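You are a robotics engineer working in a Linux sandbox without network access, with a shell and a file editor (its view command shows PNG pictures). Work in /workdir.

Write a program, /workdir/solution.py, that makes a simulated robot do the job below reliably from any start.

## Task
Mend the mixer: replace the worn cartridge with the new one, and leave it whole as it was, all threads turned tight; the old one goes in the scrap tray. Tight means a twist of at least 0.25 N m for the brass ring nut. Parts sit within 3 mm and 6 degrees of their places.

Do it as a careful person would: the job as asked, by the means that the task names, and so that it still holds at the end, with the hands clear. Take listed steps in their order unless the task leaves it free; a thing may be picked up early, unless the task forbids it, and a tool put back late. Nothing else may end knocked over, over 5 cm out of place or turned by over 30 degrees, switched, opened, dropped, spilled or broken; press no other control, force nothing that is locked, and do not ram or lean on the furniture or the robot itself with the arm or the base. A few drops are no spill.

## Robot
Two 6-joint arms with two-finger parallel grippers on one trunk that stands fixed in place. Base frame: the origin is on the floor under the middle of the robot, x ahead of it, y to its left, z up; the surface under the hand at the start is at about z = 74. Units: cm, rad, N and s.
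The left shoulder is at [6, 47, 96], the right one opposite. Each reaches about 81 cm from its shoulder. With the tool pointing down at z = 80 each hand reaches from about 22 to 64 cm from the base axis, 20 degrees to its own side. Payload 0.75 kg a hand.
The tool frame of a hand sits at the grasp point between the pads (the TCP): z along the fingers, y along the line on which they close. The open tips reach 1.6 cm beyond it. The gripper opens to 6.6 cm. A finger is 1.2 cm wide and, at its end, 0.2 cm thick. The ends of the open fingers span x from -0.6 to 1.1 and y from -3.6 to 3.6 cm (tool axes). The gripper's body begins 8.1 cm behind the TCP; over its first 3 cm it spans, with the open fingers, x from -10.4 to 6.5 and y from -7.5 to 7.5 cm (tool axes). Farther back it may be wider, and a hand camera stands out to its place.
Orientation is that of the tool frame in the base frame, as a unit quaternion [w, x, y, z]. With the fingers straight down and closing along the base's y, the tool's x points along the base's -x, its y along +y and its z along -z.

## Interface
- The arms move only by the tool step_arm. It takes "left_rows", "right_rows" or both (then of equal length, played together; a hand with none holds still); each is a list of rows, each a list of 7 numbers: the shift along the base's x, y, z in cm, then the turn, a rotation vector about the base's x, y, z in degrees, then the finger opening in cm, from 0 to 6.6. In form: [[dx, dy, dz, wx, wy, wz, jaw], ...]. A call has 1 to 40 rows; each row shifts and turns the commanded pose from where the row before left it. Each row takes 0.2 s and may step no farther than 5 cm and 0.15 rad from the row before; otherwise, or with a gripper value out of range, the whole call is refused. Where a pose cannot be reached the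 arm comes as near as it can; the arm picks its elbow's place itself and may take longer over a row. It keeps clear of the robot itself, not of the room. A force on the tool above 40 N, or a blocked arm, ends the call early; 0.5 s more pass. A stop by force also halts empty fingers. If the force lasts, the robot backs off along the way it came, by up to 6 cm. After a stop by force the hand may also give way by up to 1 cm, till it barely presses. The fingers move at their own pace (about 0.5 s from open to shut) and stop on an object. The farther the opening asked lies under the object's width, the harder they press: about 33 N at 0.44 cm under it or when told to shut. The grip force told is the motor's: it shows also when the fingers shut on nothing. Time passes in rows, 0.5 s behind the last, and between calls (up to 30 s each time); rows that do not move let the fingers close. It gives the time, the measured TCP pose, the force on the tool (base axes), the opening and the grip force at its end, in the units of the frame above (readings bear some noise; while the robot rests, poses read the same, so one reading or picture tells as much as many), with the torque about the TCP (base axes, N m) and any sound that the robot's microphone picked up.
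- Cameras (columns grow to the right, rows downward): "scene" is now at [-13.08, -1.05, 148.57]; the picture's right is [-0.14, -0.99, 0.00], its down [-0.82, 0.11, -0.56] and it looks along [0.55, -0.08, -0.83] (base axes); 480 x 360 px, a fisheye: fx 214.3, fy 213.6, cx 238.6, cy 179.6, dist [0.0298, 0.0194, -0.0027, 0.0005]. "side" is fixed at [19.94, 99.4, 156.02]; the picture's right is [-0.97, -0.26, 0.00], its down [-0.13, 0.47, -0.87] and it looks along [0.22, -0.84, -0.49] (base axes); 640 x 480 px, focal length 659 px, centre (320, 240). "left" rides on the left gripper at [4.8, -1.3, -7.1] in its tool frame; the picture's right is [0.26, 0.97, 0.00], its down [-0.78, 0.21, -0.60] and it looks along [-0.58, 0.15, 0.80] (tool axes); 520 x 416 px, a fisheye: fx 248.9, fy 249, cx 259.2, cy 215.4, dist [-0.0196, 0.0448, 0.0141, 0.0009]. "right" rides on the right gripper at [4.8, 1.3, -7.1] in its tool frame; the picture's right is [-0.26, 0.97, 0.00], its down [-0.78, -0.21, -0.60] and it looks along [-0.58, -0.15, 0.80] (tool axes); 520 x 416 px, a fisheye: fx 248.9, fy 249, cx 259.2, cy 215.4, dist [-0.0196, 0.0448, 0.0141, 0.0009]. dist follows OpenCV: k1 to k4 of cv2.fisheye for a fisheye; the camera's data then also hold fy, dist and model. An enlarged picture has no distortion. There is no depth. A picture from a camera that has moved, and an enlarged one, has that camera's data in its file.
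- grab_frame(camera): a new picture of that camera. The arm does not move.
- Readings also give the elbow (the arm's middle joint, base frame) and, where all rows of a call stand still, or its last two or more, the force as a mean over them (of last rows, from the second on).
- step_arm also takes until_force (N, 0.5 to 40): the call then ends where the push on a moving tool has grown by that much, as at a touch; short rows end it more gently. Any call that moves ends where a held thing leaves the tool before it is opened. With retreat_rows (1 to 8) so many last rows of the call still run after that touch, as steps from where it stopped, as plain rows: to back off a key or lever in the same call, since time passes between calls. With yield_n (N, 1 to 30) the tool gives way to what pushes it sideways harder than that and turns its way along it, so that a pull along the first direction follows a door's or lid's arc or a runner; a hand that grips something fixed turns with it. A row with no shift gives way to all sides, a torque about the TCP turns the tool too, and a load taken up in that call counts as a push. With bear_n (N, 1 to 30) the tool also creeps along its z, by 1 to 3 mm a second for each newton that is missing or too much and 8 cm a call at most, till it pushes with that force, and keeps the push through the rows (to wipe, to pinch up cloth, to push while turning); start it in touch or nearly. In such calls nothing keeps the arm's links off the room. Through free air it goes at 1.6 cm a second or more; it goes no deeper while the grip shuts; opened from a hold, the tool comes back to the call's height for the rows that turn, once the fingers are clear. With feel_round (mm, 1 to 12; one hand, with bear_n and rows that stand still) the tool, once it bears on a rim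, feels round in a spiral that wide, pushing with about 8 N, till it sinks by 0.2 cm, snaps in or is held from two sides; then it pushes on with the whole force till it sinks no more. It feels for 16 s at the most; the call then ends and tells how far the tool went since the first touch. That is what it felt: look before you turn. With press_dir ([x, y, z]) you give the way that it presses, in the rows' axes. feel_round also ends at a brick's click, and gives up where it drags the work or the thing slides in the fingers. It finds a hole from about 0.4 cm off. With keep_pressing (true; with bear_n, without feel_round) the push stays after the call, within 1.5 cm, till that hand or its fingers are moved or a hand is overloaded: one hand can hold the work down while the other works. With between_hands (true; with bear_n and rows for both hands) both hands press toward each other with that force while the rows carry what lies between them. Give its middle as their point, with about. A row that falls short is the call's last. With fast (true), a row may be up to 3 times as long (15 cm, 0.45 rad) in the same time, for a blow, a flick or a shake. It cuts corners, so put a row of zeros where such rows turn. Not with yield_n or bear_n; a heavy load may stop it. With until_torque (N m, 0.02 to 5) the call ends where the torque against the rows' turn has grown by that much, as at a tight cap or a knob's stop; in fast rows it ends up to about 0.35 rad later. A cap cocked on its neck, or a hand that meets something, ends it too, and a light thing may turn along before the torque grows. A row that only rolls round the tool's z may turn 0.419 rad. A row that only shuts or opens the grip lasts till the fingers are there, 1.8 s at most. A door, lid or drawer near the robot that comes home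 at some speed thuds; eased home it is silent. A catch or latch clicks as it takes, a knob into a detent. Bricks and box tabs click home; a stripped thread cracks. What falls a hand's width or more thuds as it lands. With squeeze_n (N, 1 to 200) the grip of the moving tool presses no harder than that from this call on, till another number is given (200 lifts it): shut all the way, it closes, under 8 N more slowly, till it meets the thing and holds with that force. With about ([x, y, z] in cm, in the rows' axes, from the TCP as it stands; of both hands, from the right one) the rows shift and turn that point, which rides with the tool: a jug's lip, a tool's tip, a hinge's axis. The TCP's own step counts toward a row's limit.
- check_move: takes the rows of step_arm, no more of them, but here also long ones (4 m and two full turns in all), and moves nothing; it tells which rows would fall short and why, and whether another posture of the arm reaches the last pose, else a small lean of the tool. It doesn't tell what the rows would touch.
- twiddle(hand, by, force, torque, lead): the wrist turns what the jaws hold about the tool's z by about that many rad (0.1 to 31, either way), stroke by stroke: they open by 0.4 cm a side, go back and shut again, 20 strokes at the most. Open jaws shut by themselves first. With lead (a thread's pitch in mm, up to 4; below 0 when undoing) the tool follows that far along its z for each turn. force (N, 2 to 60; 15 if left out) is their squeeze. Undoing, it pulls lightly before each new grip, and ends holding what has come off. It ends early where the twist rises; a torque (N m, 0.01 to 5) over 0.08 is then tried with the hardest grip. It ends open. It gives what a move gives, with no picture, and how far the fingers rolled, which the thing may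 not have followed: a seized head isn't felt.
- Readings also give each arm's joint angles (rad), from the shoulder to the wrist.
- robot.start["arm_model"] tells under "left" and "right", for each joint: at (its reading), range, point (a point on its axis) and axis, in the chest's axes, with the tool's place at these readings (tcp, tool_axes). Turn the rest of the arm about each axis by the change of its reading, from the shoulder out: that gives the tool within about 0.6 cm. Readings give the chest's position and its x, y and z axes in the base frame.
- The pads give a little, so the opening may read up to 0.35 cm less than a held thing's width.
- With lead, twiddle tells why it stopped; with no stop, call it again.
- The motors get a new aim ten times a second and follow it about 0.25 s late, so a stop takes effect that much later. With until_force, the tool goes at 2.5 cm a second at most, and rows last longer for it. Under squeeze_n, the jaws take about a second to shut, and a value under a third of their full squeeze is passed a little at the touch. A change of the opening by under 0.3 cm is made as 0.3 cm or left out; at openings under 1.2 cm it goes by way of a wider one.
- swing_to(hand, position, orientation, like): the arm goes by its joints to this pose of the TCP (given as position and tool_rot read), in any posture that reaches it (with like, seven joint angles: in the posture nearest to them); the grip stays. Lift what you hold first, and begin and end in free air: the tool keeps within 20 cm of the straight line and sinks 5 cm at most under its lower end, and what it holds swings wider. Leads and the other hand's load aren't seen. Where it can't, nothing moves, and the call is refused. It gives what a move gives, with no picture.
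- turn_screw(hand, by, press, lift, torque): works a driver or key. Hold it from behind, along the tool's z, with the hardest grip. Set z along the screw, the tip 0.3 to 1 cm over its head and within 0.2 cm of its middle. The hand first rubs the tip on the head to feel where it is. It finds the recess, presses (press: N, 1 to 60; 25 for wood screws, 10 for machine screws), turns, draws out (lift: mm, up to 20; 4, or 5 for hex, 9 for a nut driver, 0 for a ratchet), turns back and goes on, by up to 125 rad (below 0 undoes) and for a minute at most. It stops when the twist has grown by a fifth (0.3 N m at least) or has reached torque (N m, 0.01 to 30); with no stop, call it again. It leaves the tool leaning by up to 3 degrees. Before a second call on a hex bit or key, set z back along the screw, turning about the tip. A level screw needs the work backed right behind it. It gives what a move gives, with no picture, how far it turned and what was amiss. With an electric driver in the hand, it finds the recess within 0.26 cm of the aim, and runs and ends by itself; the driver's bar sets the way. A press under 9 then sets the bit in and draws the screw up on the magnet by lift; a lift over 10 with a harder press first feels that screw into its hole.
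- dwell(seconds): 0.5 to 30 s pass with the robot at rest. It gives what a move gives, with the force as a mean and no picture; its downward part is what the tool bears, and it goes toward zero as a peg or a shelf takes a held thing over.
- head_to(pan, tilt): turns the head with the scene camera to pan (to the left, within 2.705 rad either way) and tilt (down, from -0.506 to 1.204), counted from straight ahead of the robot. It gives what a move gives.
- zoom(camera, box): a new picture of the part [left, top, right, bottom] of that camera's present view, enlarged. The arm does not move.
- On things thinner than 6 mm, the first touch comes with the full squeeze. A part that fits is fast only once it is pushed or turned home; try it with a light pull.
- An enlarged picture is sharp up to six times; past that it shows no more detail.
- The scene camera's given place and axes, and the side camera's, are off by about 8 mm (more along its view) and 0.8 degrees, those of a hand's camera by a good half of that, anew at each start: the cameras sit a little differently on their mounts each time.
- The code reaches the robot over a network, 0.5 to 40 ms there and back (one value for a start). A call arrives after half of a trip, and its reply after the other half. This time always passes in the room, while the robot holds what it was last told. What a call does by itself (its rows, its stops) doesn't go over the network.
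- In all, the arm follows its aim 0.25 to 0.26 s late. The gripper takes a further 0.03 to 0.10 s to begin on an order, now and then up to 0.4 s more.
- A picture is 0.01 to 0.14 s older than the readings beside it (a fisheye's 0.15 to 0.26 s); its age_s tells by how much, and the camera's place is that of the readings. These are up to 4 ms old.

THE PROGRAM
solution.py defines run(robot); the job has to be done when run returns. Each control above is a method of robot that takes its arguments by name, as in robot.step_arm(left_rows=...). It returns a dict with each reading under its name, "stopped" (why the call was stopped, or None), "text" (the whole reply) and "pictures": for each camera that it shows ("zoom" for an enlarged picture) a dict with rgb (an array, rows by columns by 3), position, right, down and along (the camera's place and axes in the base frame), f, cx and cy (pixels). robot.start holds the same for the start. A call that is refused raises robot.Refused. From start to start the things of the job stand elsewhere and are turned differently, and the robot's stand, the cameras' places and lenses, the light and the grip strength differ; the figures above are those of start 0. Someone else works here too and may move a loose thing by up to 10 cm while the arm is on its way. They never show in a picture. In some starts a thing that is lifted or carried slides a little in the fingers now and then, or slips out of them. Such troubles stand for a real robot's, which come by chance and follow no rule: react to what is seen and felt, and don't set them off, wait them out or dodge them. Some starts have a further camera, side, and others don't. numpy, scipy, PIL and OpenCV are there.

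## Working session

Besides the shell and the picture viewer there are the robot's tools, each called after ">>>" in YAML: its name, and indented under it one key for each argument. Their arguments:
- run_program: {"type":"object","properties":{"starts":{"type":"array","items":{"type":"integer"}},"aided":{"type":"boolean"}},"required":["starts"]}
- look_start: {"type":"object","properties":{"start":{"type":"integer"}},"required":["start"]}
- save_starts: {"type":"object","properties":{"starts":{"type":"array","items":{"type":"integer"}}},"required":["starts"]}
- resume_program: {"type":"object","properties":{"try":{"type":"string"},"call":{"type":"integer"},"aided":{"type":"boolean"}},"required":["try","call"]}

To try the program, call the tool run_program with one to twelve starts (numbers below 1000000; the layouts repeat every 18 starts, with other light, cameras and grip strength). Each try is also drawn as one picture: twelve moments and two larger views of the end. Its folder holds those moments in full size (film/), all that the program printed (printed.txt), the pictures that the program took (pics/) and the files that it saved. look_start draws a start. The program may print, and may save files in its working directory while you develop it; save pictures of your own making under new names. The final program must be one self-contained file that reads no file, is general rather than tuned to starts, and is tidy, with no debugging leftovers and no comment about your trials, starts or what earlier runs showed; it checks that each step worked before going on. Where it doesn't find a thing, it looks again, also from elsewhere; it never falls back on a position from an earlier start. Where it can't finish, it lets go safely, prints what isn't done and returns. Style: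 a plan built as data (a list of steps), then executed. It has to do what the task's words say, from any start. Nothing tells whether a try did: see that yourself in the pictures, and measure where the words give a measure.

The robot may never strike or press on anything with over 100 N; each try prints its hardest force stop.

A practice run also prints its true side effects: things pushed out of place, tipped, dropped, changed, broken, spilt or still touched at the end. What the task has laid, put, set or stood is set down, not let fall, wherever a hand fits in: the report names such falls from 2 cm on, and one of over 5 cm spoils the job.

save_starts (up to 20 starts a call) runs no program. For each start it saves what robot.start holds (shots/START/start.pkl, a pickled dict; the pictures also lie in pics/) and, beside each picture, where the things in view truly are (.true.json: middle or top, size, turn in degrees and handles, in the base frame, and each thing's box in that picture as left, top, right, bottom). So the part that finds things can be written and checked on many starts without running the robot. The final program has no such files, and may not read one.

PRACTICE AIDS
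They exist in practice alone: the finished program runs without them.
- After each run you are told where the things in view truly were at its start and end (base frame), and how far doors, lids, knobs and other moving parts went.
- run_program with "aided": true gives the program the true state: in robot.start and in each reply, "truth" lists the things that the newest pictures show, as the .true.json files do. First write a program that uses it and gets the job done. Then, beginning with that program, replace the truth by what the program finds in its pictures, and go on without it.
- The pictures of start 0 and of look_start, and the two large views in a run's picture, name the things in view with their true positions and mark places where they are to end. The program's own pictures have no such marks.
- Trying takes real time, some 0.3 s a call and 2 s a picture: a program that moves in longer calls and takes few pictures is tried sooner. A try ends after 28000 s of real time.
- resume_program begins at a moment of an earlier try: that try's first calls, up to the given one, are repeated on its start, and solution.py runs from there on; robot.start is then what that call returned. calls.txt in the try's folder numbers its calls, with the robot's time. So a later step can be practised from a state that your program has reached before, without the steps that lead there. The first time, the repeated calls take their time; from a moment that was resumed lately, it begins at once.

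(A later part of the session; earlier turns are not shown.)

```bash
cd /workdir; cat src/a_math.py src/b_vision.py
```

```text
import heapq
from dataclasses import dataclass, replace
from functools import lru_cache, partial
from itertools import product

import cv2
import numpy as np
from scipy.spatial.transform import Rotation

inv, norm = np.linalg.inv, np.linalg.norm
UP = np.array([0.0, 0.0, 1.0])
RNG = np.random.default_rng(0)


class Trouble(Exception):
    """A step did not work."""


# ---------------------------------------------------------------- geometry

def unit(v):
    return v / (norm(v, axis=-1, keepdims=True) + 1e-12)


def frame(rot=np.eye(3), at=(0, 0, 0)):
    pose = np.eye(4)
    pose[:3, :3], pose[:3, 3] = rot, at
    return pose


def turn(vector):
    return Rotation.from_rotvec(vector).as_matrix()


def turn_of(rot):
    return Rotation.from_matrix(rot).as_rotvec()


def twist(step):
    return frame(turn(step[3:]), step[:3])


def untwist(pose):
    return np.r_[pose[:3, 3], turn_of(pose[:3, :3])]


def shift(x=0.0, y=0.0, z=0.0):
    return frame(at=(x, y, z))


def spin(degrees):
    return frame(turn(UP * np.radians(degrees)))


def apply(pose, points):
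    return np.asarray(points, float) @ pose[:3, :3].T + pose[:3, 3]


def adjoint(pose):
    rot, both = pose[:3, :3], np.zeros((6, 6))
    both[:3, :3] = both[3:, 3:] = rot
    both[:3, 3:] = np.cross(pose[:3, 3], rot.T).T
    return both


def spread(cm, degrees):
    """Covariance of a pose from its deviations along and about three axes."""
    return np.diag(np.r_[np.ones(3) * cm, np.radians(np.ones(3) * degrees)] ** 2)


def carry(cov, pose):
    return adjoint(pose) @ cov @ adjoint(pose).T


def squared_up(axes):
    u, _, v = np.linalg.svd(np.array(axes, float).T)
    return u @ v


def heading(pose):
    return np.degrees(np.arctan2(pose[..., 1, 0], pose[..., 0, 0]))


def lean(pose):
    return np.degrees(np.arccos(np.clip(pose[..., 2, 2], -1, 1)))


def wrap(degrees, period=360):
    return (degrees + period / 2) % period - period / 2


def upright(at, yaw=0.0):
    return shift(*at) @ spin(yaw)


def pitch(degrees):
    return frame(turn([0, np.radians(degrees), 0]))


def bank(degrees):
    return frame(turn([np.radians(degrees), 0, 0]))


def apart(one, other):
    """The distance and the angle between two poses."""
    step = untwist(inv(one) @ other)
    return norm(step[:3]), np.degrees(norm(step[3:]))


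def square(middle, half):
    return middle + half * np.array([[x, y, 0] for x in (-1, 1) for y in (-1, 0, 1)])


def between(poses, cm):
    """Poses along the straight lines through the given ones, without the first."""
    for last, pose in zip(poses, poses[1:]):
        step, swing = pose[:3, 3] - last[:3, 3], turn_of(pose[:3, :3] @ last[:3, :3].T)
        count = int(max(norm(step) / cm, norm(swing) / 0.13)) + 1
        for part in np.arange(1, count + 1) / count:
            yield frame(turn(swing * part) @ last[:3, :3], last[:3, 3] + step * part)


def cheapest_way(cost, first, last):
    """The cells of a grid from first to last, going on to the next column, up or down; None if all ways are barred."""
    queue, done = [(0.0, [first])], set()
    while queue:
        total, way = heapq.heappop(queue)
        if way[-1] == last:
            return way
        if way[-1] not in done:
            done.add(way[-1])
            for on, up in ((1, 0), (1, 1), (1, -1), (0, 1), (0, -1)):
                cell = way[-1][0] + on, way[-1][1] + up
                if cell[0] <= last[0] and cost(*cell) < np.inf:
                    heapq.heappush(queue, (total + np.hypot(on, up) * cost(*cell), way + [cell]))
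    return None


DOWN = frame(np.diag([-1.0, 1.0, -1.0]))     # the tool pointing down, its camera looking along x


# ---------------------------------------------------------------- pictures

class View:
    """A picture with its lens; points are in the camera's own axes."""

    def __init__(self, picture):
        self.rgb = picture["rgb"]
        self.size = np.array(self.rgb.shape[1::-1])
        self.focal = np.array([picture["f"], picture.get("fy", picture["f"])], float)
        self.centre = np.array([picture["cx"], picture["cy"]]) - 0.5
        self.dist = picture["dist"] if picture.get("model") == "fisheye" else None
        self.told = frame(squared_up([picture[k] for k in ("right", "down", "along")]), picture["position"])
        self.pose = self.told
        self.log = cv2.GaussianBlur(np.log(self.rgb.astype(np.float32) + 25), (0, 0), 0.6)
        self.rim = np.zeros(self.rgb.shape[:2], bool)
        if self.dist is not None:
            black = cv2.erode((self.rgb.max(2) < 8).astype(np.uint8), np.ones((5, 5)))
            rows, cols = np.indices(black.shape)
            black[np.hypot(cols - self.centre[0], rows - self.centre[1]) < 0.45 * self.size[0]] = 0
            self.rim = cv2.dilate(black, np.ones((15, 15))) > 0
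        self.hidden = self.rim

    def bend(self, angle):
        return angle * np.polyval(np.r_[self.dist[::-1], 1], angle * angle)

    def pixels(self, points):
        if self.dist is None:
            return self.centre + self.focal * points[..., :2] / np.maximum(points[..., 2:], 1e-2)
        off = norm(points[..., :2], axis=-1, keepdims=True) + 1e-9
        angle = np.minimum(np.arctan2(off, points[..., 2:]), 1.6)
        return self.centre + self.focal * points[..., :2] / off * self.bend(angle)

    def rays(self, pixels):
        flat = (np.asarray(pixels, float) - self.centre) / self.focal
        if self.dist is None:
            return unit(np.concatenate([flat, np.ones_like(flat[..., :1])], -1))
        off, angles = norm(flat, axis=-1, keepdims=True) + 1e-9, np.linspace(0, 1.6, 800)
        angle = np.interp(off, np.maximum.accumulate(self.bend(angles)), angles)
        return np.concatenate([flat / off * np.sin(angle), np.cos(angle)], -1)

    def project(self, points):
        return self.pixels(apply(inv(self.pose), points))

    def on_plane(self, pixels, z):
        rays, eye = self.rays(pixels) @ self.pose[:3, :3].T, self.pose[:3, 3]
        return eye + rays * (z - eye[2]) / np.minimum(rays[..., 2:], -1e-3)

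    def shows(self, pixels):
        inside = ((pixels > 2) & (pixels < self.size - 3)).all(-1)
        at = np.clip(np.round(pixels), 0, self.size - 1).astype(int)
        return inside & ~self.hidden[at[..., 1], at[..., 0]]

    def sample(self, image, pixels):
        pixels = pixels.astype(np.float32)
        return cv2.remap(image, pixels[..., 0], pixels[..., 1], cv2.INTER_LINEAR, borderMode=cv2.BORDER_REPLICATE)

    def box(self, points, least):
        """A square of the picture round these points, at least so many pixels wide."""
        pixels = self.project(points) + 0.5
        half = np.clip(np.ptp(pixels, axis=0).max() / 2, least / 2, self.size.min() / 2)
        middle = np.clip((pixels.min(0) + pixels.max(0)) / 2, half, self.size - half)
        return [int(edge) for edge in (*middle - half, *middle + half)]

    def hide_part(self, part, pose):
        for points in part.skin(0.15):
            self.hide(apply(inv(self.pose) @ pose, points), 2)

    def hide(self, points, margin):
        """Leave out the convex outline of these points (camera's axes) from now on."""
        hull = cv2.convexHull(np.clip(self.pixels(points), -3000, 3000).round().astype(np.int32))
        mask = cv2.fillConvexPoly(np.zeros(self.hidden.shape, np.uint8), hull, 1)
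        self.hidden = self.hidden | (cv2.polylines(mask, [hull], True, 1, 2 * margin) > 0)


# ---------------------------------------------------------------- fitting outlines
# A shape is a function of the eye's place. It gives its visible edges as (points, directions, kind).
# Each edge runs counter-clockwise round its inside as the eye sees it; kind tells what the inside is.

def line(a, b, count):
    a, b = np.array(a, float), np.array(b, float)
    return a + (b - a) * (np.arange(count)[:, None] + 0.5) / count, np.tile(unit(b - a), (count, 1))


def arc(radius, z, middle, half, count):
    angle = middle + half * (2 * (np.arange(count) + 0.5) / count - 1)
    cos, sin = np.cos(angle), np.sin(angle)
    return np.c_[radius * cos, radius * sin, np.full(count, z)], np.c_[-sin, cos, 0 * cos]


def flanks(a, b, radius, eye, count):
    """The two outlines of a round bar from a to b."""
    a, b = np.array(a, float), np.array(b, float)
    along = unit(b - a)
    toward = eye - a - along * ((eye - a) @ along)
    cos = min(radius / norm(toward), 1.0)
    mid, side = radius * cos * unit(toward), radius * np.sqrt(1 - cos ** 2) * np.cross(along, unit(toward))
    return [line(a + mid + side, b + mid + side, count), line(b + mid - side, a + mid - side, count)]


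def behind_bar(points, eye, a, b, radius):
    a, b = np.array(a, float), np.array(b, float)
    along, start, way = unit(b - a), points - a, eye - points
    z, dz = start @ along, way @ along + 1e-9
    start, way = start - np.outer(z, along), way - np.outer(dz, along)
    aa, bb = (way * way).sum(1) + 1e-12, (start * way).sum(1)
    disc = bb * bb - aa * ((start * start).sum(1) - radius ** 2)
    root, ends = np.sqrt(np.maximum(disc, 0)), np.sort([-z / dz, (norm(b - a) - z) / dz], axis=0)
    first = np.maximum(np.maximum((-bb - root) / aa, ends[0]), 0)
    return (disc > 0) & (np.minimum(np.minimum((root - bb) / aa, ends[1]), 1) > first)


def unhidden(edges, eye, bars):
    left = []
    for points, directions, kind in edges:
        free = np.ones(len(points), bool)
        for bar in bars:
            free &= ~behind_bar(points, eye, *bar)
        left.append((points[free], directions[free], kind))
    return left


KINDS = {"dark": (0.33, 0.33, 0.33), "light": (-0.33, -0.33, -0.33), "blue": (0.6, 0.0, -0.6),
         "red": (-0.8, 0.8, 0.0), "brass": (-0.4, -0.5, 0.9), "grey": (0.9, 0.0, -0.9)}


def edge_strength(slopes, kind):
    if kind == "any":
        return norm(slopes, axis=-1) / 1.73
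    return np.maximum(slopes @ np.array(KINDS[kind], np.float32), 0)


def pixel_rates(view, pose, points):
    """Pixels of points, and how they move with a twist of the pose."""
    pixels, rates = view.pixels(apply(pose, points)), np.empty((len(points), 2, 6))
    for k, axis in enumerate(np.eye(3) * 1e-4):
        rates[:, :, k] = view.pixels(apply(pose, points + axis)) - pixels
        rates[:, :, k + 3] = view.pixels(apply(pose, points + np.cross(axis, points))) - pixels
    return pixels, rates * 1e4


class Probe:
    """The edge strengths across a shape's outline, up to some pixels to each side."""

    def __init__(self, view, pose, shape, reach):
        edges = [edge for edge in shape(inv(pose)[:3, 3]) if len(edge[0])]
        points, directions = (np.vstack([edge[k] for edge in edges] + [np.zeros((1, 3))]) for k in (0, 1))
        kinds = np.array([kind for some, _, kind in edges for _ in some] + [""])
        pixels, rates = pixel_rates(view, pose, points)
        along = unit(np.einsum("nij,nj->ni", rates[:, :, :3], directions))
        across = np.c_[-along[:, 1], along[:, 0]]
        steps = np.arange(-reach - 1, reach + 1.01, 0.5)
        spots = pixels[:, None] + steps[:, None] * across[:, None]
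        colours = sum(view.sample(view.log, spots + k * along[:, None]) for k in range(-2, 3)) / 5
        slopes = colours[:, 2:] - colours[:, :-2]
        strength = np.zeros(slopes.shape[:2])
        for kind in set(kinds) - {""}:
            strength[kinds == kind] = edge_strength(slopes[kinds == kind], kind)
        strength *= view.shows(spots[:, 1:-1])
        seen = view.shows(pixels) & (kinds != "")
        self.pixels, self.across, self.steps = pixels[seen], across[seen], steps[1:-1]
        self.rates, self.strength = np.einsum("ni,nik->nk", across, rates)[seen], strength[seen]
        self.peaks, mid = np.zeros_like(self.strength), self.strength[:, 1:-1]
        self.peaks[:, 1:-1] = mid * (mid >= self.strength[:, :-2]) * (mid > self.strength[:, 2:])
        self.count = int(seen.sum())


CLEAR = 0.28        # a thing is there if this share of its outline lies on edges


def clearness(strength, level=0.04):
    return strength ** 2 / (strength ** 2 + level ** 2)


def likely_poses(view, guess, cov, shape):
    """A few poses near the guess at which many edges of the picture lie on the outline."""
    probe = Probe(view, guess, shape, 1)
    if probe.count < 8:
        return [guess]
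    play = np.sqrt(np.einsum("ni,ij,nj->n", probe.rates, cov, probe.rates))
    probe = Probe(view, guess, shape, np.clip(np.ceil(3 * np.percentile(play, 90)), 4, 70))
    values, vectors = np.linalg.eigh(cov)
    scale = vectors * np.sqrt(np.maximum(values, 0))
    rates, clear, rows = probe.rates @ scale, clearness(probe.peaks), np.arange(probe.count)
    metric = rates.T @ rates / probe.count + 1e-9 * np.eye(6)
    trials, width = np.vstack([np.zeros(6), 1.2 * RNG.normal(size=(2500, 6))]), max(0.3 * np.median(play), 1.0)
    while True:
        half = int(6 * width)
        padded, merit = np.pad(clear, ((0, 0), (half, half))), np.zeros_like(clear)
        for k in range(2 * half + 1):
            merit = np.maximum(merit, padded[:, k:k + clear.shape[1]] * np.exp(-(k - half) ** 2 / (8 * width ** 2)))
        merit[:, [0, -1]] = 0
        stride = 1.5 * np.linalg.cholesky(inv(6 * metric / width ** 2 + 4 * np.eye(6)))
        for _ in range(4):
            at = np.clip(np.round((trials @ rates.T - probe.steps[0]) * 2).astype(int), 0, clear.shape[1] - 1)
            ranked = trials[np.argsort(0.5 * (trials ** 2).sum(1) - merit[rows, at].sum(1))[:400]]
            apart, free, best = ranked @ np.linalg.cholesky(metric), np.ones(len(ranked), bool), []
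            while free.any() and len(best) < 20:
                best.append(np.argmax(free))
                free &= norm(apart - apart[best[-1]], axis=1) > width
            best = ranked[best]
            trials = np.vstack([best, np.repeat(best, 40, 0) + RNG.normal(size=(40 * len(best), 6)) @ stride.T])
        if width <= 1.0:
            return [guess @ twist(scale @ trial) for trial in best[:4]]
        width = max(width / 2, 1.0)


class Fit:
    """A shape's pose in the camera's axes, drawn to the nearest edges of the picture.

    share tells how much of its outline lies on edges; whole is high only if that holds in all directions.
    """

    def __init__(self, view, pose, guess, cov, shape):
        self.pose, self.info, self.score, self.share, self.count = pose, np.zeros((6, 6)), 0.0, 0.0, 0
        self.cov, self.whole = cov, 0.0
        prior = inv(cov)
        for reach in (3, 2, 2, 1.5):
            probe = Probe(view, self.pose, shape, 3)
            if probe.count < 6:
                return
            merit = clearness(probe.peaks, 0.06) * np.exp(-(probe.steps / reach) ** 2)
            rows, at = np.arange(probe.count), np.clip(merit.argmax(1), 1, len(probe.steps) - 2)
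            a, b, c = (probe.strength[rows, at + k] for k in (-1, 0, 1))
            offsets = probe.steps[at] + np.clip(0.25 * (a - c) / np.minimum(a - 2 * b + c, -1e-9), -0.3, 0.3)
            clear = (merit.max(1) > 0.02) * clearness(b)
            strayed, step = untwist(inv(guess) @ self.pose), np.zeros(6)
            for _ in range(5):
                misses = offsets - probe.rates @ step
                weighted = probe.rates.T * clear / (1 + (misses / (0.3 * reach)) ** 2) ** 2 / 0.8 ** 2
                step = np.linalg.solve(weighted @ probe.rates + prior, weighted @ offsets - prior @ strayed)
            self.pose = self.pose @ twist(step)
        self.info, self.count = weighted @ probe.rates, probe.count
        self.cov = inv(self.info + prior)
        self.pixels, self.matches = probe.pixels, clear * np.exp(-0.5 * (misses / 0.6) ** 2)
        strayed = untwist(inv(guess) @ self.pose)
        self.score, self.share = self.matches.sum() - 0.5 * strayed @ prior @ strayed, self.matches.mean()
        ways = np.arctan2(*probe.across.T)[:, None] - np.arange(6) * np.pi / 6
        weights = np.cos(ways) ** 8
        self.whole = np.exp(np.log((self.matches @ weights + 0.2) / (weights.sum(0) + 2)).mean())


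def fit(view, guess, cov, shape):
    fits = [Fit(view, pose, guess, cov, shape) for pose in likely_poses(view, guess, cov, shape)]
    return max(fits, key=lambda one: one.score)


def best_fit(view, guesses, cov, shape):
    return max((fit(view, guess, cov, shape) for guess in guesses), key=lambda one: one.score)


class EdgeMaps:
    """For eight directions, where a picture has an edge that runs across them; for matching outlines roughly."""

    def __init__(self, view, slack, reach):
        slopes = np.stack(np.gradient(cv2.GaussianBlur(view.log, (0, 0), 1.0), axis=(1, 0)), -1)
        whole, self.view, self.reach, self.maps = norm(slopes, axis=(2, 3)) + 1e-9, view, reach, []
        for angle in np.arange(8) * np.pi / 8:
            across = norm(slopes @ [np.cos(angle), np.sin(angle)], axis=-1)
            clear = (clearness(across, 0.035) * (across / whole) ** 8 * ~view.hidden).astype(np.float32)
            clear = cv2.GaussianBlur(cv2.dilate(clear, np.ones((slack, slack))), (0, 0), slack / 3)
            self.maps.append(np.pad(clear, reach))

    def match(self, pose, shape):
        """How well a shape's outline matches when slid across the picture, and its pose where it does best."""
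        view, size = self.view, 2 * self.reach + 1
        points, directions = (np.vstack([edge[k] for edge in shape(inv(pose)[:3, 3])]) for k in (0, 1))
        pixels = view.pixels(apply(pose, points))
        along = view.pixels(apply(pose, points + 0.01 * directions)) - pixels
        ways = np.round(np.arctan2(along[:, 0], -along[:, 1]) * 8 / np.pi).astype(int) % 8
        total = np.zeros((size, size), np.float32)
        for (x, y), way in zip(np.clip(pixels.round(), 0, view.size - 1).astype(int), ways):
            total += self.maps[way][y:y + size, x:x + size]
        slide = np.array(np.unravel_index(total.argmax(), total.shape))[::-1] - self.reach
        ray = view.rays(view.pixels(pose[:3, 3]) + slide)
        return total.max() / len(points), frame(pose[:3, :3], ray * pose[2, 3] / ray[2])


def pinned(view, guess, cov, points, pixels, slack):
    """The guess and its covariance, given that these points show at these pixels."""
    pose = guess
    for _ in range(5):
        seen, rates = pixel_rates(view, pose, points)
        rates = rates.reshape(-1, 6) / slack
        narrowed = inv(inv(cov) + rates.T @ rates)
        pull = rates.T @ (pixels - seen).ravel() / slack - inv(cov) @ untwist(inv(guess) @ pose)
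        pose = pose @ twist(narrowed @ pull)
    return pose, narrowed
```

```bash
cd /workdir; cat src/c_shapes.py src/cc_find.py
```

```text
# ---------------------------------------------------------------- the things (cm)
# The mixer's axes stand on the table under its body, x along the spout. A part's axes stand at its foot.

TABLE = 74.0
BLOCK = (4.99, 7.495, 4.43)
SPOUT = ((0, 0, 6.373), (18.5, 0, 13.094))
LEVER_ARM = np.array([[2.3, 0, 2.03], [8.58, 0, 3.3]])
DOTS = np.array([[0, -0.7, 2.53], [0, 0.7, 2.53]])
LUGS = np.array([[-1.68, 0, 2.9], [1.68, 0, 2.9]])
PITCH = 0.15
THREAD = 3 * PITCH      # how far the ring nut rises till it is free
TRAY_FLOOR = 0.4
BLUE, RED, YELLOW, LIGHT = np.array([[-1, 0, 1], [1, -1.6, 0.6], [-0.3, 1.3, -1], [0.33, 0.33, 0.33]], np.float32)


def ring(radius, z, count, kind="any"):
    return *arc(radius, z, 0, np.pi, count), kind


def near_rim(radius, z, eye, count, kind="any"):
    return *arc(radius, z, np.arctan2(eye[1], eye[0]), 1.4, count), kind


def foot_rim(radius, z, eye, count):
    return near_rim(radius, z, eye, count) if eye[2] > z else ring(radius, z, 2 * count)


def walls(radius, low, high, eye, count):
    return [(*flank, "any") for flank in flanks((0, 0, low), (0, 0, high), radius, eye, count)]


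def rim_bars(x, y, z, radius):
    corners = [(x, -y, z), (x, y, z), (-x, y, z), (-x, -y, z)]
    return [(corners[k], corners[(k + 1) % 4], radius) for k in range(4)]


def oblong(x, y, z, counts):
    return [(*line(a, b, counts[k % 2]), "any") for k, (a, b, _) in enumerate(rim_bars(x, y, z, 0))]


def post(radius, low, high):
    return (0, 0, low), (0, 0, high), radius


def mixer_edges(eye):
    a, b = np.array(SPOUT)
    return [*oblong(*BLOCK, (26, 18)), near_rim(2.911, 4.96, eye, 24, "light"), *walls(2.6, 5.5, 11, eye, 10),
            *[(*flank, "any") for flank in flanks(a + 0.19 * (b - a), a + 0.84 * (b - a), 1.091, eye, 24)],
            ring(2.6, 11.2, 48), near_rim(1.845, 11.2, eye, 16), *walls(1.845, 11.4, 13, eye, 4),
            ring(1.845, 13.2, 36), ring(1.639, 13.2, 36)]


def cartridge_edges(eye):
    edges = [foot_rim(1.5, 0.1, eye, 20), *walls(1.5, 0.2, 3.3, eye, 12), ring(1.5, 3.43, 32), ring(1.418, 3.595, 32),
             near_rim(1.05, 3.595, eye, 12), *walls(1.05, 3.9, 4.8, eye, 4), ring(1.05, 4.883, 28), ring(0.95, 5.0, 28),
             *oblong(0.441, 0.441, 6.745, (7, 7))]
    edges += [edge for edge in oblong(0.46, 0.46, 5.03, (7, 7)) if (eye - edge[0][0]) @ np.cross(edge[1][0], UP) > 0]
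    for x in (1, -1):
        edges.append((*line((1.81 * x, -0.16, 3.27), (1.81 * x, 0.16, 3.27), 3), "any"))
        for y in (1, -1):
            edges += [(*line(a, b, count), "any") for a, b, count in (
                ((0.436 * x, 0.436 * y, 5.1), (0.436 * x, 0.436 * y, 6.6), 6),
                ((1.53 * x, 0.205 * y, 3.27), (1.78 * x, 0.205 * y, 3.27), 2),
                ((1.81 * x, 0.205 * y, 3.22), (1.81 * x, 0.205 * y, 2.44), 3))]
    return edges


def plain_cartridge_edges(eye):
    return [foot_rim(1.5, 0, eye, 16), *walls(1.5, 0.2, 3.3, eye, 18), ring(1.48, 3.5, 16),
            *walls(1.05, 3.8, 4.8, eye, 6), ring(1.03, 4.95, 12), ring(0.45, 6.745, 10)]


def nut_edges(eye):
    return [ring(2.155, 1.99, 48), ring(2.215, 1.92, 48), ring(1.107, 1.99, 40), foot_rim(2.19, 0, eye, 20)]


def dome_edges(eye):
    return [ring(1.132, 4.0, 50), near_rim(2.604, 3.134, eye, 30), foot_rim(2.6, 0.05, eye, 20),
            *walls(2.6, 0.2, 3.0, eye, 6)]


def lever_edges(eye):
    edges = [ring(2.096, 2.3, 48), ring(1.9, 2.505, 40), foot_rim(2.096, 0, eye, 20), *walls(2.096, 0.2, 2.1, eye, 5)]
    for dot, kind in zip(DOTS, ("red", "blue")):
        points, directions, _ = ring(0.297, 0, 14)
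        edges.append((points + dot, directions, kind))
    return edges


def cup_edges(radius, height, rings, eye):
    """A cup's wall, and the rings in it that show from below; the first of them is its mouth."""
    edges = walls(radius, 0.2, height, eye, 6)
    for inner, z in rings if eye[2] < 0 else ():
        points, directions, kind = ring(inner, z, 36)
        seen = norm((points + (eye - points) * z / (z - eye[2]))[:, :2], axis=1) < rings[0][0] + 0.01
        edges.append((points[seen], directions[seen], kind))
    return edges


def arm_edges(eye):
    """The lever's flat arm, and the square hole under its hub."""
    (a, b), edges = LEVER_ARM, []
    along, wide = unit(b - a), np.array([0, 1.0, 0])
    thick, side, end = np.cross(along, wide), unit(np.cross(along, eye - a)), unit(np.cross(wide, eye - b))
    for out in (side, -side):
        off = 0.53 * np.sign(out @ wide) * wide + 0.11 * np.sign(out @ thick) * thick + 0.24 * out
        edges.append((*line(a + off, b + off - 0.3 * along, 20), "any"))
    end *= np.sign(end @ along)
    tip = b + 0.11 * np.sign(end @ thick) * thick + 0.24 * (end - along)
    edges.append((*line(tip - 0.5 * wide, tip + 0.5 * wide, 5), "any"))
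    return unhidden(edges, eye, [post(2.04, 0, 2.25)]) + (oblong(0.48, 0.48, 0, (4, 4)) if eye[2] < 0 else [])


def tray_edges(eye):
    edges = []
    for points, directions, _ in oblong(5.4, 4.4, 0, (20, 24)):
        far = (eye - points[0]) @ np.cross(directions[0], UP) < 0
        edges.append((points[2:-2] + UP * (2.4 if far else 0.1), directions[2:-2], "red"))
    return edges


@dataclass(eq=False)
class Part:
    name: str
    edges: object           # its outline, as a function of the eye's place
    bars: list              # round bars that fill it
    home: float = 0.0       # height of its foot in the whole mixer
    meets: float = 0.0      # height above home at which it first meets the mixer
    play: float = 0.0       # how far off the axis it may be there
    top: float = 0.0        # height above the foot at which it is pressed home
    grip: float = 0.0       # height above the foot at which the hand takes it
    width: float = 0.0      # its width there
    period: int = 0         # degrees after which it is the same again; 0 if it is round
    yaws: tuple = (0,)      # turns to try in looking for it
    patch: tuple = ()       # its colour: a tint, least and most excess over the table's, height, outer and inner radius
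    lies: tuple = ()        # the ways it may lie after a fall: degrees about its x, then about y
    pinches: tuple = ()     # where to pick it up then, leaving its grip free: the pads' pose, and its width there
    plain: object = None    # a simpler outline for a fallen one
    more: object = None     # further edges that help to tell how it lies

    def shape(self, eye):
        return unhidden(self.edges(eye), eye, self.bars)

    def any_way(self, eye):
        return unhidden((self.plain or self.edges)(eye), eye, self.bars) + (self.more(eye) if self.more else [])

    def laid(self, lie):
        """Its pose when it lies in this way on a spot."""
        pose = pitch(lie[1]) @ bank(lie[0]) @ shift(z=-self.bars[0][1][2] / 2)
        return shift(z=-apply(pose, self.skin(0.05)[0])[:, 2].min()) @ pose

    def skin(self, wider=0.0):
        """Points on the surface of each of its bars."""
        skins = []
        for a, b, radius in self.bars:
            a, b = np.array(a, float), np.array(b, float)
            side = unit(np.cross(b - a, [0.3, 1, 0]))
            rim = ring(radius + wider, 0, 4 + int(4 * radius))[0][:, :2] @ [side, np.cross(unit(b - a), side)]
            skins.append((np.linspace(a, b, int(norm(b - a) / 1.8) + 2)[:, None] + rim).reshape(-1, 3))
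        return skins


MIXER = Part("mixer", mixer_edges, [post(2.55, 4.5, 11.15), post(1.8, 11.15, 13.1), (*SPOUT, 1.05),
                                    *rim_bars(4.6, 7.1, 3.9, 0.4), ((0, -10, 0), (0, 10, 0), 1.0)])
NEW = Part("new cartridge", cartridge_edges, [post(1.47, 0, 3.4), post(1.0, 3.4, 4.85), post(0.5, 4.85, 6.7)],
           home=10.2, meets=3.0, play=0.09, grip=5.5, width=2.1, period=180, yaws=(0, 45),
           patch=(BLUE, 0.65, 3, 3.0, 1.3, -1), lies=((0, 0), (90, 0), (65, 0)), pinches=((shift(z=1.3), 3.0),),
           plain=plain_cartridge_edges)
WORN = replace(NEW, name="worn cartridge", patch=(BLUE, 0.12, 0.65, 3.0, 1.3, -1))
CUP_LIES = ((0, 0), (90, 0), (180, 0))
NUT = Part("ring nut", nut_edges, [post(2.13, 0, 1.88)],
           home=12.2, meets=2.6, play=0.15, grip=2.05, width=4.45,
           patch=(YELLOW, 0.2, 3, 1.9, 2.1, 1.2), lies=CUP_LIES, pinches=((shift(z=0.8), 4.45),),
           more=partial(cup_edges, 2.2, 1.8, ((1.99, 0), (1.11, 1.7), (1.21, 1.6))))
DOME = Part("dome cover", dome_edges, [post(2.55, -0.05, 3.0), post(1.9, 3.0, 3.6)],
            home=11.2, meets=3.0, play=0.1, top=4.0, grip=2.2, width=5.2,
            patch=(BLUE, 0.15, 0.65, 3.8, 2.1, 1.2), lies=CUP_LIES, pinches=((shift(z=1.5), 5.2),),
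            more=partial(cup_edges, 2.6, 3.0, ((2.46, 0), (2.35, 0.08), (2.33, 3.08), (1.14, 3.87))))
LEVER = Part("lever", lever_edges, [post(2.04, 0, 2.25), (*LEVER_ARM, 0.8)],
             home=15.57, meets=1.4, play=0.08, top=2.5, grip=2.0, width=4.2, period=360,
             lies=((0, 0), (0, 187), (90, 9), (-90, 9)), more=arm_edges,
             pinches=((shift(4.8, 0, 2.2), 1.55), (shift(6.2, 0, 2.82) @ pitch(-11.4) @ bank(90), 0.7)))
TRAY = Part("scrap tray", tray_edges, rim_bars(5.1, 4.1, 2.0, 0.25),
            period=180, yaws=(0, 45, 90, 135), patch=(RED, 0.3, 3, 1.2, 5.0, -1))


def mixer_shape(heights, doubtful=None):
    """The mixer with parts at these heights. A cartridge has play in it, so its own edges are left out."""
    bars = MIXER.bars[:3] + [(a + UP * z, b + UP * z, r) for part, z in heights.items() for a, b, r in part.bars]

    def shape(eye):
        edges = mixer_edges(eye)
        for part, z in heights.items():
            if part not in (WORN, NEW, doubtful):
                edges += [(points + UP * z, *rest) for points, *rest in part.edges(eye - UP * z)]
        return unhidden(edges, eye, bars)
    return shape


def seated_shape(part):
    """What shows of a part in the mixer."""
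    bars = [(a - UP * part.home, b - UP * part.home, radius) for a, b, radius in MIXER.bars[:2]]
    return lambda eye: unhidden(part.shape(eye), eye, bars)


def finger_shape(gap):
    edges = []
    for side in (1, -1):
        near, far = np.array([0.861, side * gap / 2, 1.6]), np.array([-0.101, side * gap / 2, 1.6])
        outer = near + [0, side * 0.234, 0]
        out, back = np.array([0.208, side * 0.413, -1]), np.array([-0.356, side * 0.098, -1])
        for points, directions in (line(outer + 0.15 * out, outer + 2.2 * out, 14),
                                   line(far + 5 * back, far + 0.2 * back, 20),
                                   line(0.85 * far + 0.15 * near, 0.15 * far + 0.85 * near, 6)):
            edges.append((points, -side * directions, "dark"))
    return lambda eye: edges


def finger_hulls(gap):
    wedge = np.array([[0.86, 0, 1.6], [-0.1, 0, 1.6], [0.86, 0.24, 1.6], [-0.1, 0.24, 1.6], [-3.2, 0.85, -7],
                      [1.9, 0.5, -3.4], [1.9, 2.3, -3.4], [1.9, 2.4, -7]])
    knuckle = np.array([[x, y, z] for x, z in ((1.6, -2.5), (2.6, -3.2), (3.1, -4.3), (2.8, -6.3), (0, -6.3))
                        for y in (0.5, 2.5)])
    for side in (1, -1):
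        for part in (wedge, knuckle):
            part = (part + [0, gap / 2, 0]) * [1, side, 1]
            yield np.vstack([part * k + part[:, None] * (1 - k) for k in (0, 0.25, 0.5)]).reshape(-1, 3)


# ---------------------------------------------------------------- finding things by their colour

class Chart:
    """A picture laid flat on a level plane, as a square of cells."""

    def __init__(self, view, middle, half, cell):
        steps, self.cell = np.arange(-half, half + cell / 2, cell), cell
        self.points = np.stack(np.meshgrid(steps, steps, [0.0], indexing="ij"), -1)[:, :, 0] + middle
        pixels = view.project(self.points)
        self.seen, self.log = view.shows(pixels), view.sample(view.log, pixels)

    def disc(self, outer, inner=-1.0):
        steps = np.arange(-int(outer / self.cell), int(outer / self.cell) + 1) * self.cell
        off = np.hypot(*np.meshgrid(steps, steps))
        return ((off <= outer) & (off >= inner)).astype(np.uint8)

    def mean(self, tint, outer, inner=-1.0):
        """A tint's mean over a disc or ring round each cell; not a number where little of that is seen."""
        kernel, seen = self.disc(outer, inner).astype(np.float32), self.seen.astype(np.float32)
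        total, share = (cv2.filter2D(a, -1, kernel / kernel.sum()) for a in (self.log @ tint * seen, seen))
        return np.where(share > 0.45, total / np.maximum(share, 0.45), np.nan)

    def peaks(self, merit, least, apart, count):
        merit, found = np.nan_to_num(merit, nan=-9), []
        while len(found) < count and merit.max() > least:
            at = np.unravel_index(merit.argmax(), merit.shape)
            found.append((merit[at], self.points[at]))
            merit[norm(self.points - self.points[at], axis=-1) < apart] = -9
        return found

    def patches(self, mask, thinnest):
        """The joined areas of a mask, without what is thinner than so many cm; the largest first."""
        mask = cv2.morphologyEx((mask & self.seen).astype(np.uint8), cv2.MORPH_OPEN, self.disc(thinnest / 2))
        count, labels = cv2.connectedComponents(mask)
        return sorted((labels == k for k in range(1, count)), key=lambda patch: -patch.sum())


def lever_guesses(view, middle, half):
    """Poses of a lever standing at the height of middle, by its red and its blue dot."""
    chart = Chart(view, middle + UP * DOTS[0, 2], half, 0.1)
    dull = np.nanpercentile(chart.mean(LIGHT, 1.0), 70) - chart.mean(LIGHT, 0.9, 0.45)
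    red, blue = (np.minimum(chart.mean(tint, 0.25) - chart.mean(tint, 0.9, 0.45), dull + 0.1) for tint in (RED, BLUE))
    pairs = [(one * other, a, b) for one, a in chart.peaks(red, 0.12, 0.7, 25)
             for other, b in chart.peaks(np.where(abs(norm(chart.points - a, axis=-1) - 1.42) < 0.3, blue, 0), 0.12, 1, 1)]
    return [upright((a + b) / 2 - UP * DOTS[0, 2], np.degrees(np.arctan2(*(b - a)[1::-1])) - 90)
            for _, a, b in sorted(pairs, key=lambda pair: -pair[0])[:3]]


def guesses(view, part, middle, half):
    """Poses on the table at which a part's colours show, within half cm of middle."""
    if part is LEVER:
        return lever_guesses(view, middle, half)
    tint, least, most, height, outer, inner = part.patch
    chart = Chart(view, middle + UP * height, half, max(outer / 12, half / 100, 0.2))
    merit = chart.mean(tint, outer, inner)
    if np.isnan(merit).all():
        return []
    merit = np.minimum(merit - np.nanmedian(merit), np.fmin(merit - chart.mean(tint, outer + 4, outer + 1.5) + 0.1, 9))
    return [upright(at - UP * height) for level, at in chart.peaks(merit, least, 2 * outer + 1, 10) if level < most]


def best_lie(view, part, groups, shape, slide):
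    """The best fit of a part among groups of poses, each of which may be off by so many cm."""
    scale, fits = view.focal[0] / norm((view.pose - groups[0][0])[:3, 3]), []
    maps, cov = EdgeMaps(view, int(0.3 * scale), int(slide * scale)), spread(0.35, (6, 6, 12 if part.period else 0.1))
    for poses in groups:
        rough = sorted((maps.match(inv(view.pose) @ pose, shape) for pose in poses), key=lambda one: -one[0])
        fits += [fit(view, pose, cov, shape) for _, pose in rough[:4]]
    return max(fits, key=lambda one: one.whole)


def lying_poses(part, at, levels):
    """Groups of poses in which a part may lie near a point, at one of these heights above the table."""
    return [[upright((at[0] + x, at[1] + y, TABLE + level), yaw) @ laid
             for x, y in product((-3, 0, 3), repeat=2) for yaw in range(0, 360, 10 if lie[0] % 180 or part is LEVER else 360)]
            for level in levels for lie, laid in zip(part.lies, map(part.laid, part.lies))]


def perched_poses(part, mixer):
    """Groups of poses in which a part may sit loosely on the mixer, level or cocked."""
    turns = [spin(yaw) for yaw in range(0, part.period or 1, 10)]
    cocked = [spin(yaw) @ pitch(16) for yaw in range(0, 360, 45)]
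    return [[mixer @ shift(z=part.home + up) @ pose for pose in poses]
            for up in (0.2, 0.8, 1.5) for poses in ([turns] if part.period else [turns, cocked])]


def right_colour(view, found, part):
    """Tells the two cartridges apart."""
    pixels = view.pixels(apply(found.pose, np.outer(np.linspace(1, 4.2, 5), UP)))
    return part not in (NEW, WORN) or (np.median(view.sample(view.log, pixels[None]) @ BLUE) > 0.27) == (part is NEW)


def closer(camera, view, part, rough, shape=None):
    """A part's fit in an enlarged picture, after a rough one in the view."""
    pose = view.pose @ rough.pose
    close = camera.enlarge(apply(pose, np.vstack(part.skin(0.7))))
    guess, cov = inv(close.pose) @ pose, 6 * rough.cov + spread(0.04, (0.4, 0.4, 4 if part.period else 0.1))
    found = fit(close, guess, cov, shape or part.shape)
    found.share, found.whole = (found.share + rough.share) / 2, np.sqrt(found.whole * rough.whole)
    return close, found


def lugs_sorted_out(view, found):
    """A cartridge's fit or the one a quarter turn on, whichever has the lugs right."""
    def merit(one):
        return one.score + 5 * np.mean(view.sample(view.log, view.pixels(apply(one.pose, LUGS))[None]) @ BLUE)
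    cov, turned = spread(0.05, 1.0), found.pose @ spin(90)
    return max((Fit(view, pose, pose, cov, NEW.shape) for pose in (found.pose, turned)), key=merit)


def stood(view, pose):
    """A pose in the camera's axes, slid along the line of sight and set upright on the table."""
    return upright(view.on_plane(view.pixels(pose[:3, 3]), TABLE), heading(view.pose @ pose))


def nearest_border(view, start, way, swing, stretch, tint):
    """The nearest long straight edge on the table at which a tint jumps, going from a point roughly a given way.

    It is looked for within stretch to the sides. The result stands on it, with x pointing on.
    """
    out, found = np.arange(5, 46, 0.3), []
    grid = np.stack(np.meshgrid(out, np.arange(*stretch), [0.0], indexing="ij"), -1)[:, :, 0]
    for angle in way + np.arange(-swing, swing + 0.1, 1.0):
        pixels = view.project(apply(upright(start, angle), grid))
        values = view.sample(view.log, pixels) @ tint
        jump = (values[4:] - values[:-4]) * view.shows(pixels[2:-2])
        level = np.percentile(np.lib.stride_tricks.sliding_window_view(jump, 26, axis=1), 25, axis=-1).max(1)
        found += [(out[k + 2], np.clip(jump[k], 0, 2).mean(), angle) for k in np.flatnonzero(level > 1)]
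    if not found:
        return None
    off, _, angle = max((one for one in found if one[0] < min(found)[0] + 2), key=lambda one: one[1])
    return upright(start, angle) @ shift(off)


WORKPLACE = np.array([46, 0, TABLE]), 42       # the middle and half width of the table's near part


class Head:
    """The scene camera, turned to the table."""

    def __init__(self, robot):
        self.robot = robot
        robot.head_to(pan=0, tilt=0.95)
        robot.dwell(seconds=0.6)
        self.wide = View(robot.grab_frame(camera="scene")["pictures"]["scene"])
        self.first = self.look(*WORKPLACE)

    def enlarge(self, points):
        return View(self.robot.zoom(camera="scene", box=self.wide.box(points, 60))["pictures"]["zoom"])

    def look(self, middle, half):
        return self.enlarge(square(middle, half))

    def changes(self, view):
        """Where a new view of the workplace differs both from the first one and from the table; the plainest first."""
        before, now = (Chart(one, WORKPLACE[0] + 1.5 * UP, WORKPLACE[1], 0.3) for one in (self.first, view))
        table = now.seen & (norm(now.points - WORKPLACE[0], axis=-1) < 16)
        change, odd = (abs(log - np.median(log[table], axis=0)) for log in (now.log - before.log, now.log))
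        now.log = np.minimum(np.minimum(change, odd), 0.5)
        return [at for _, at in now.peaks(now.mean(LIGHT, 1.5), 0.07, 5, 12)]
```

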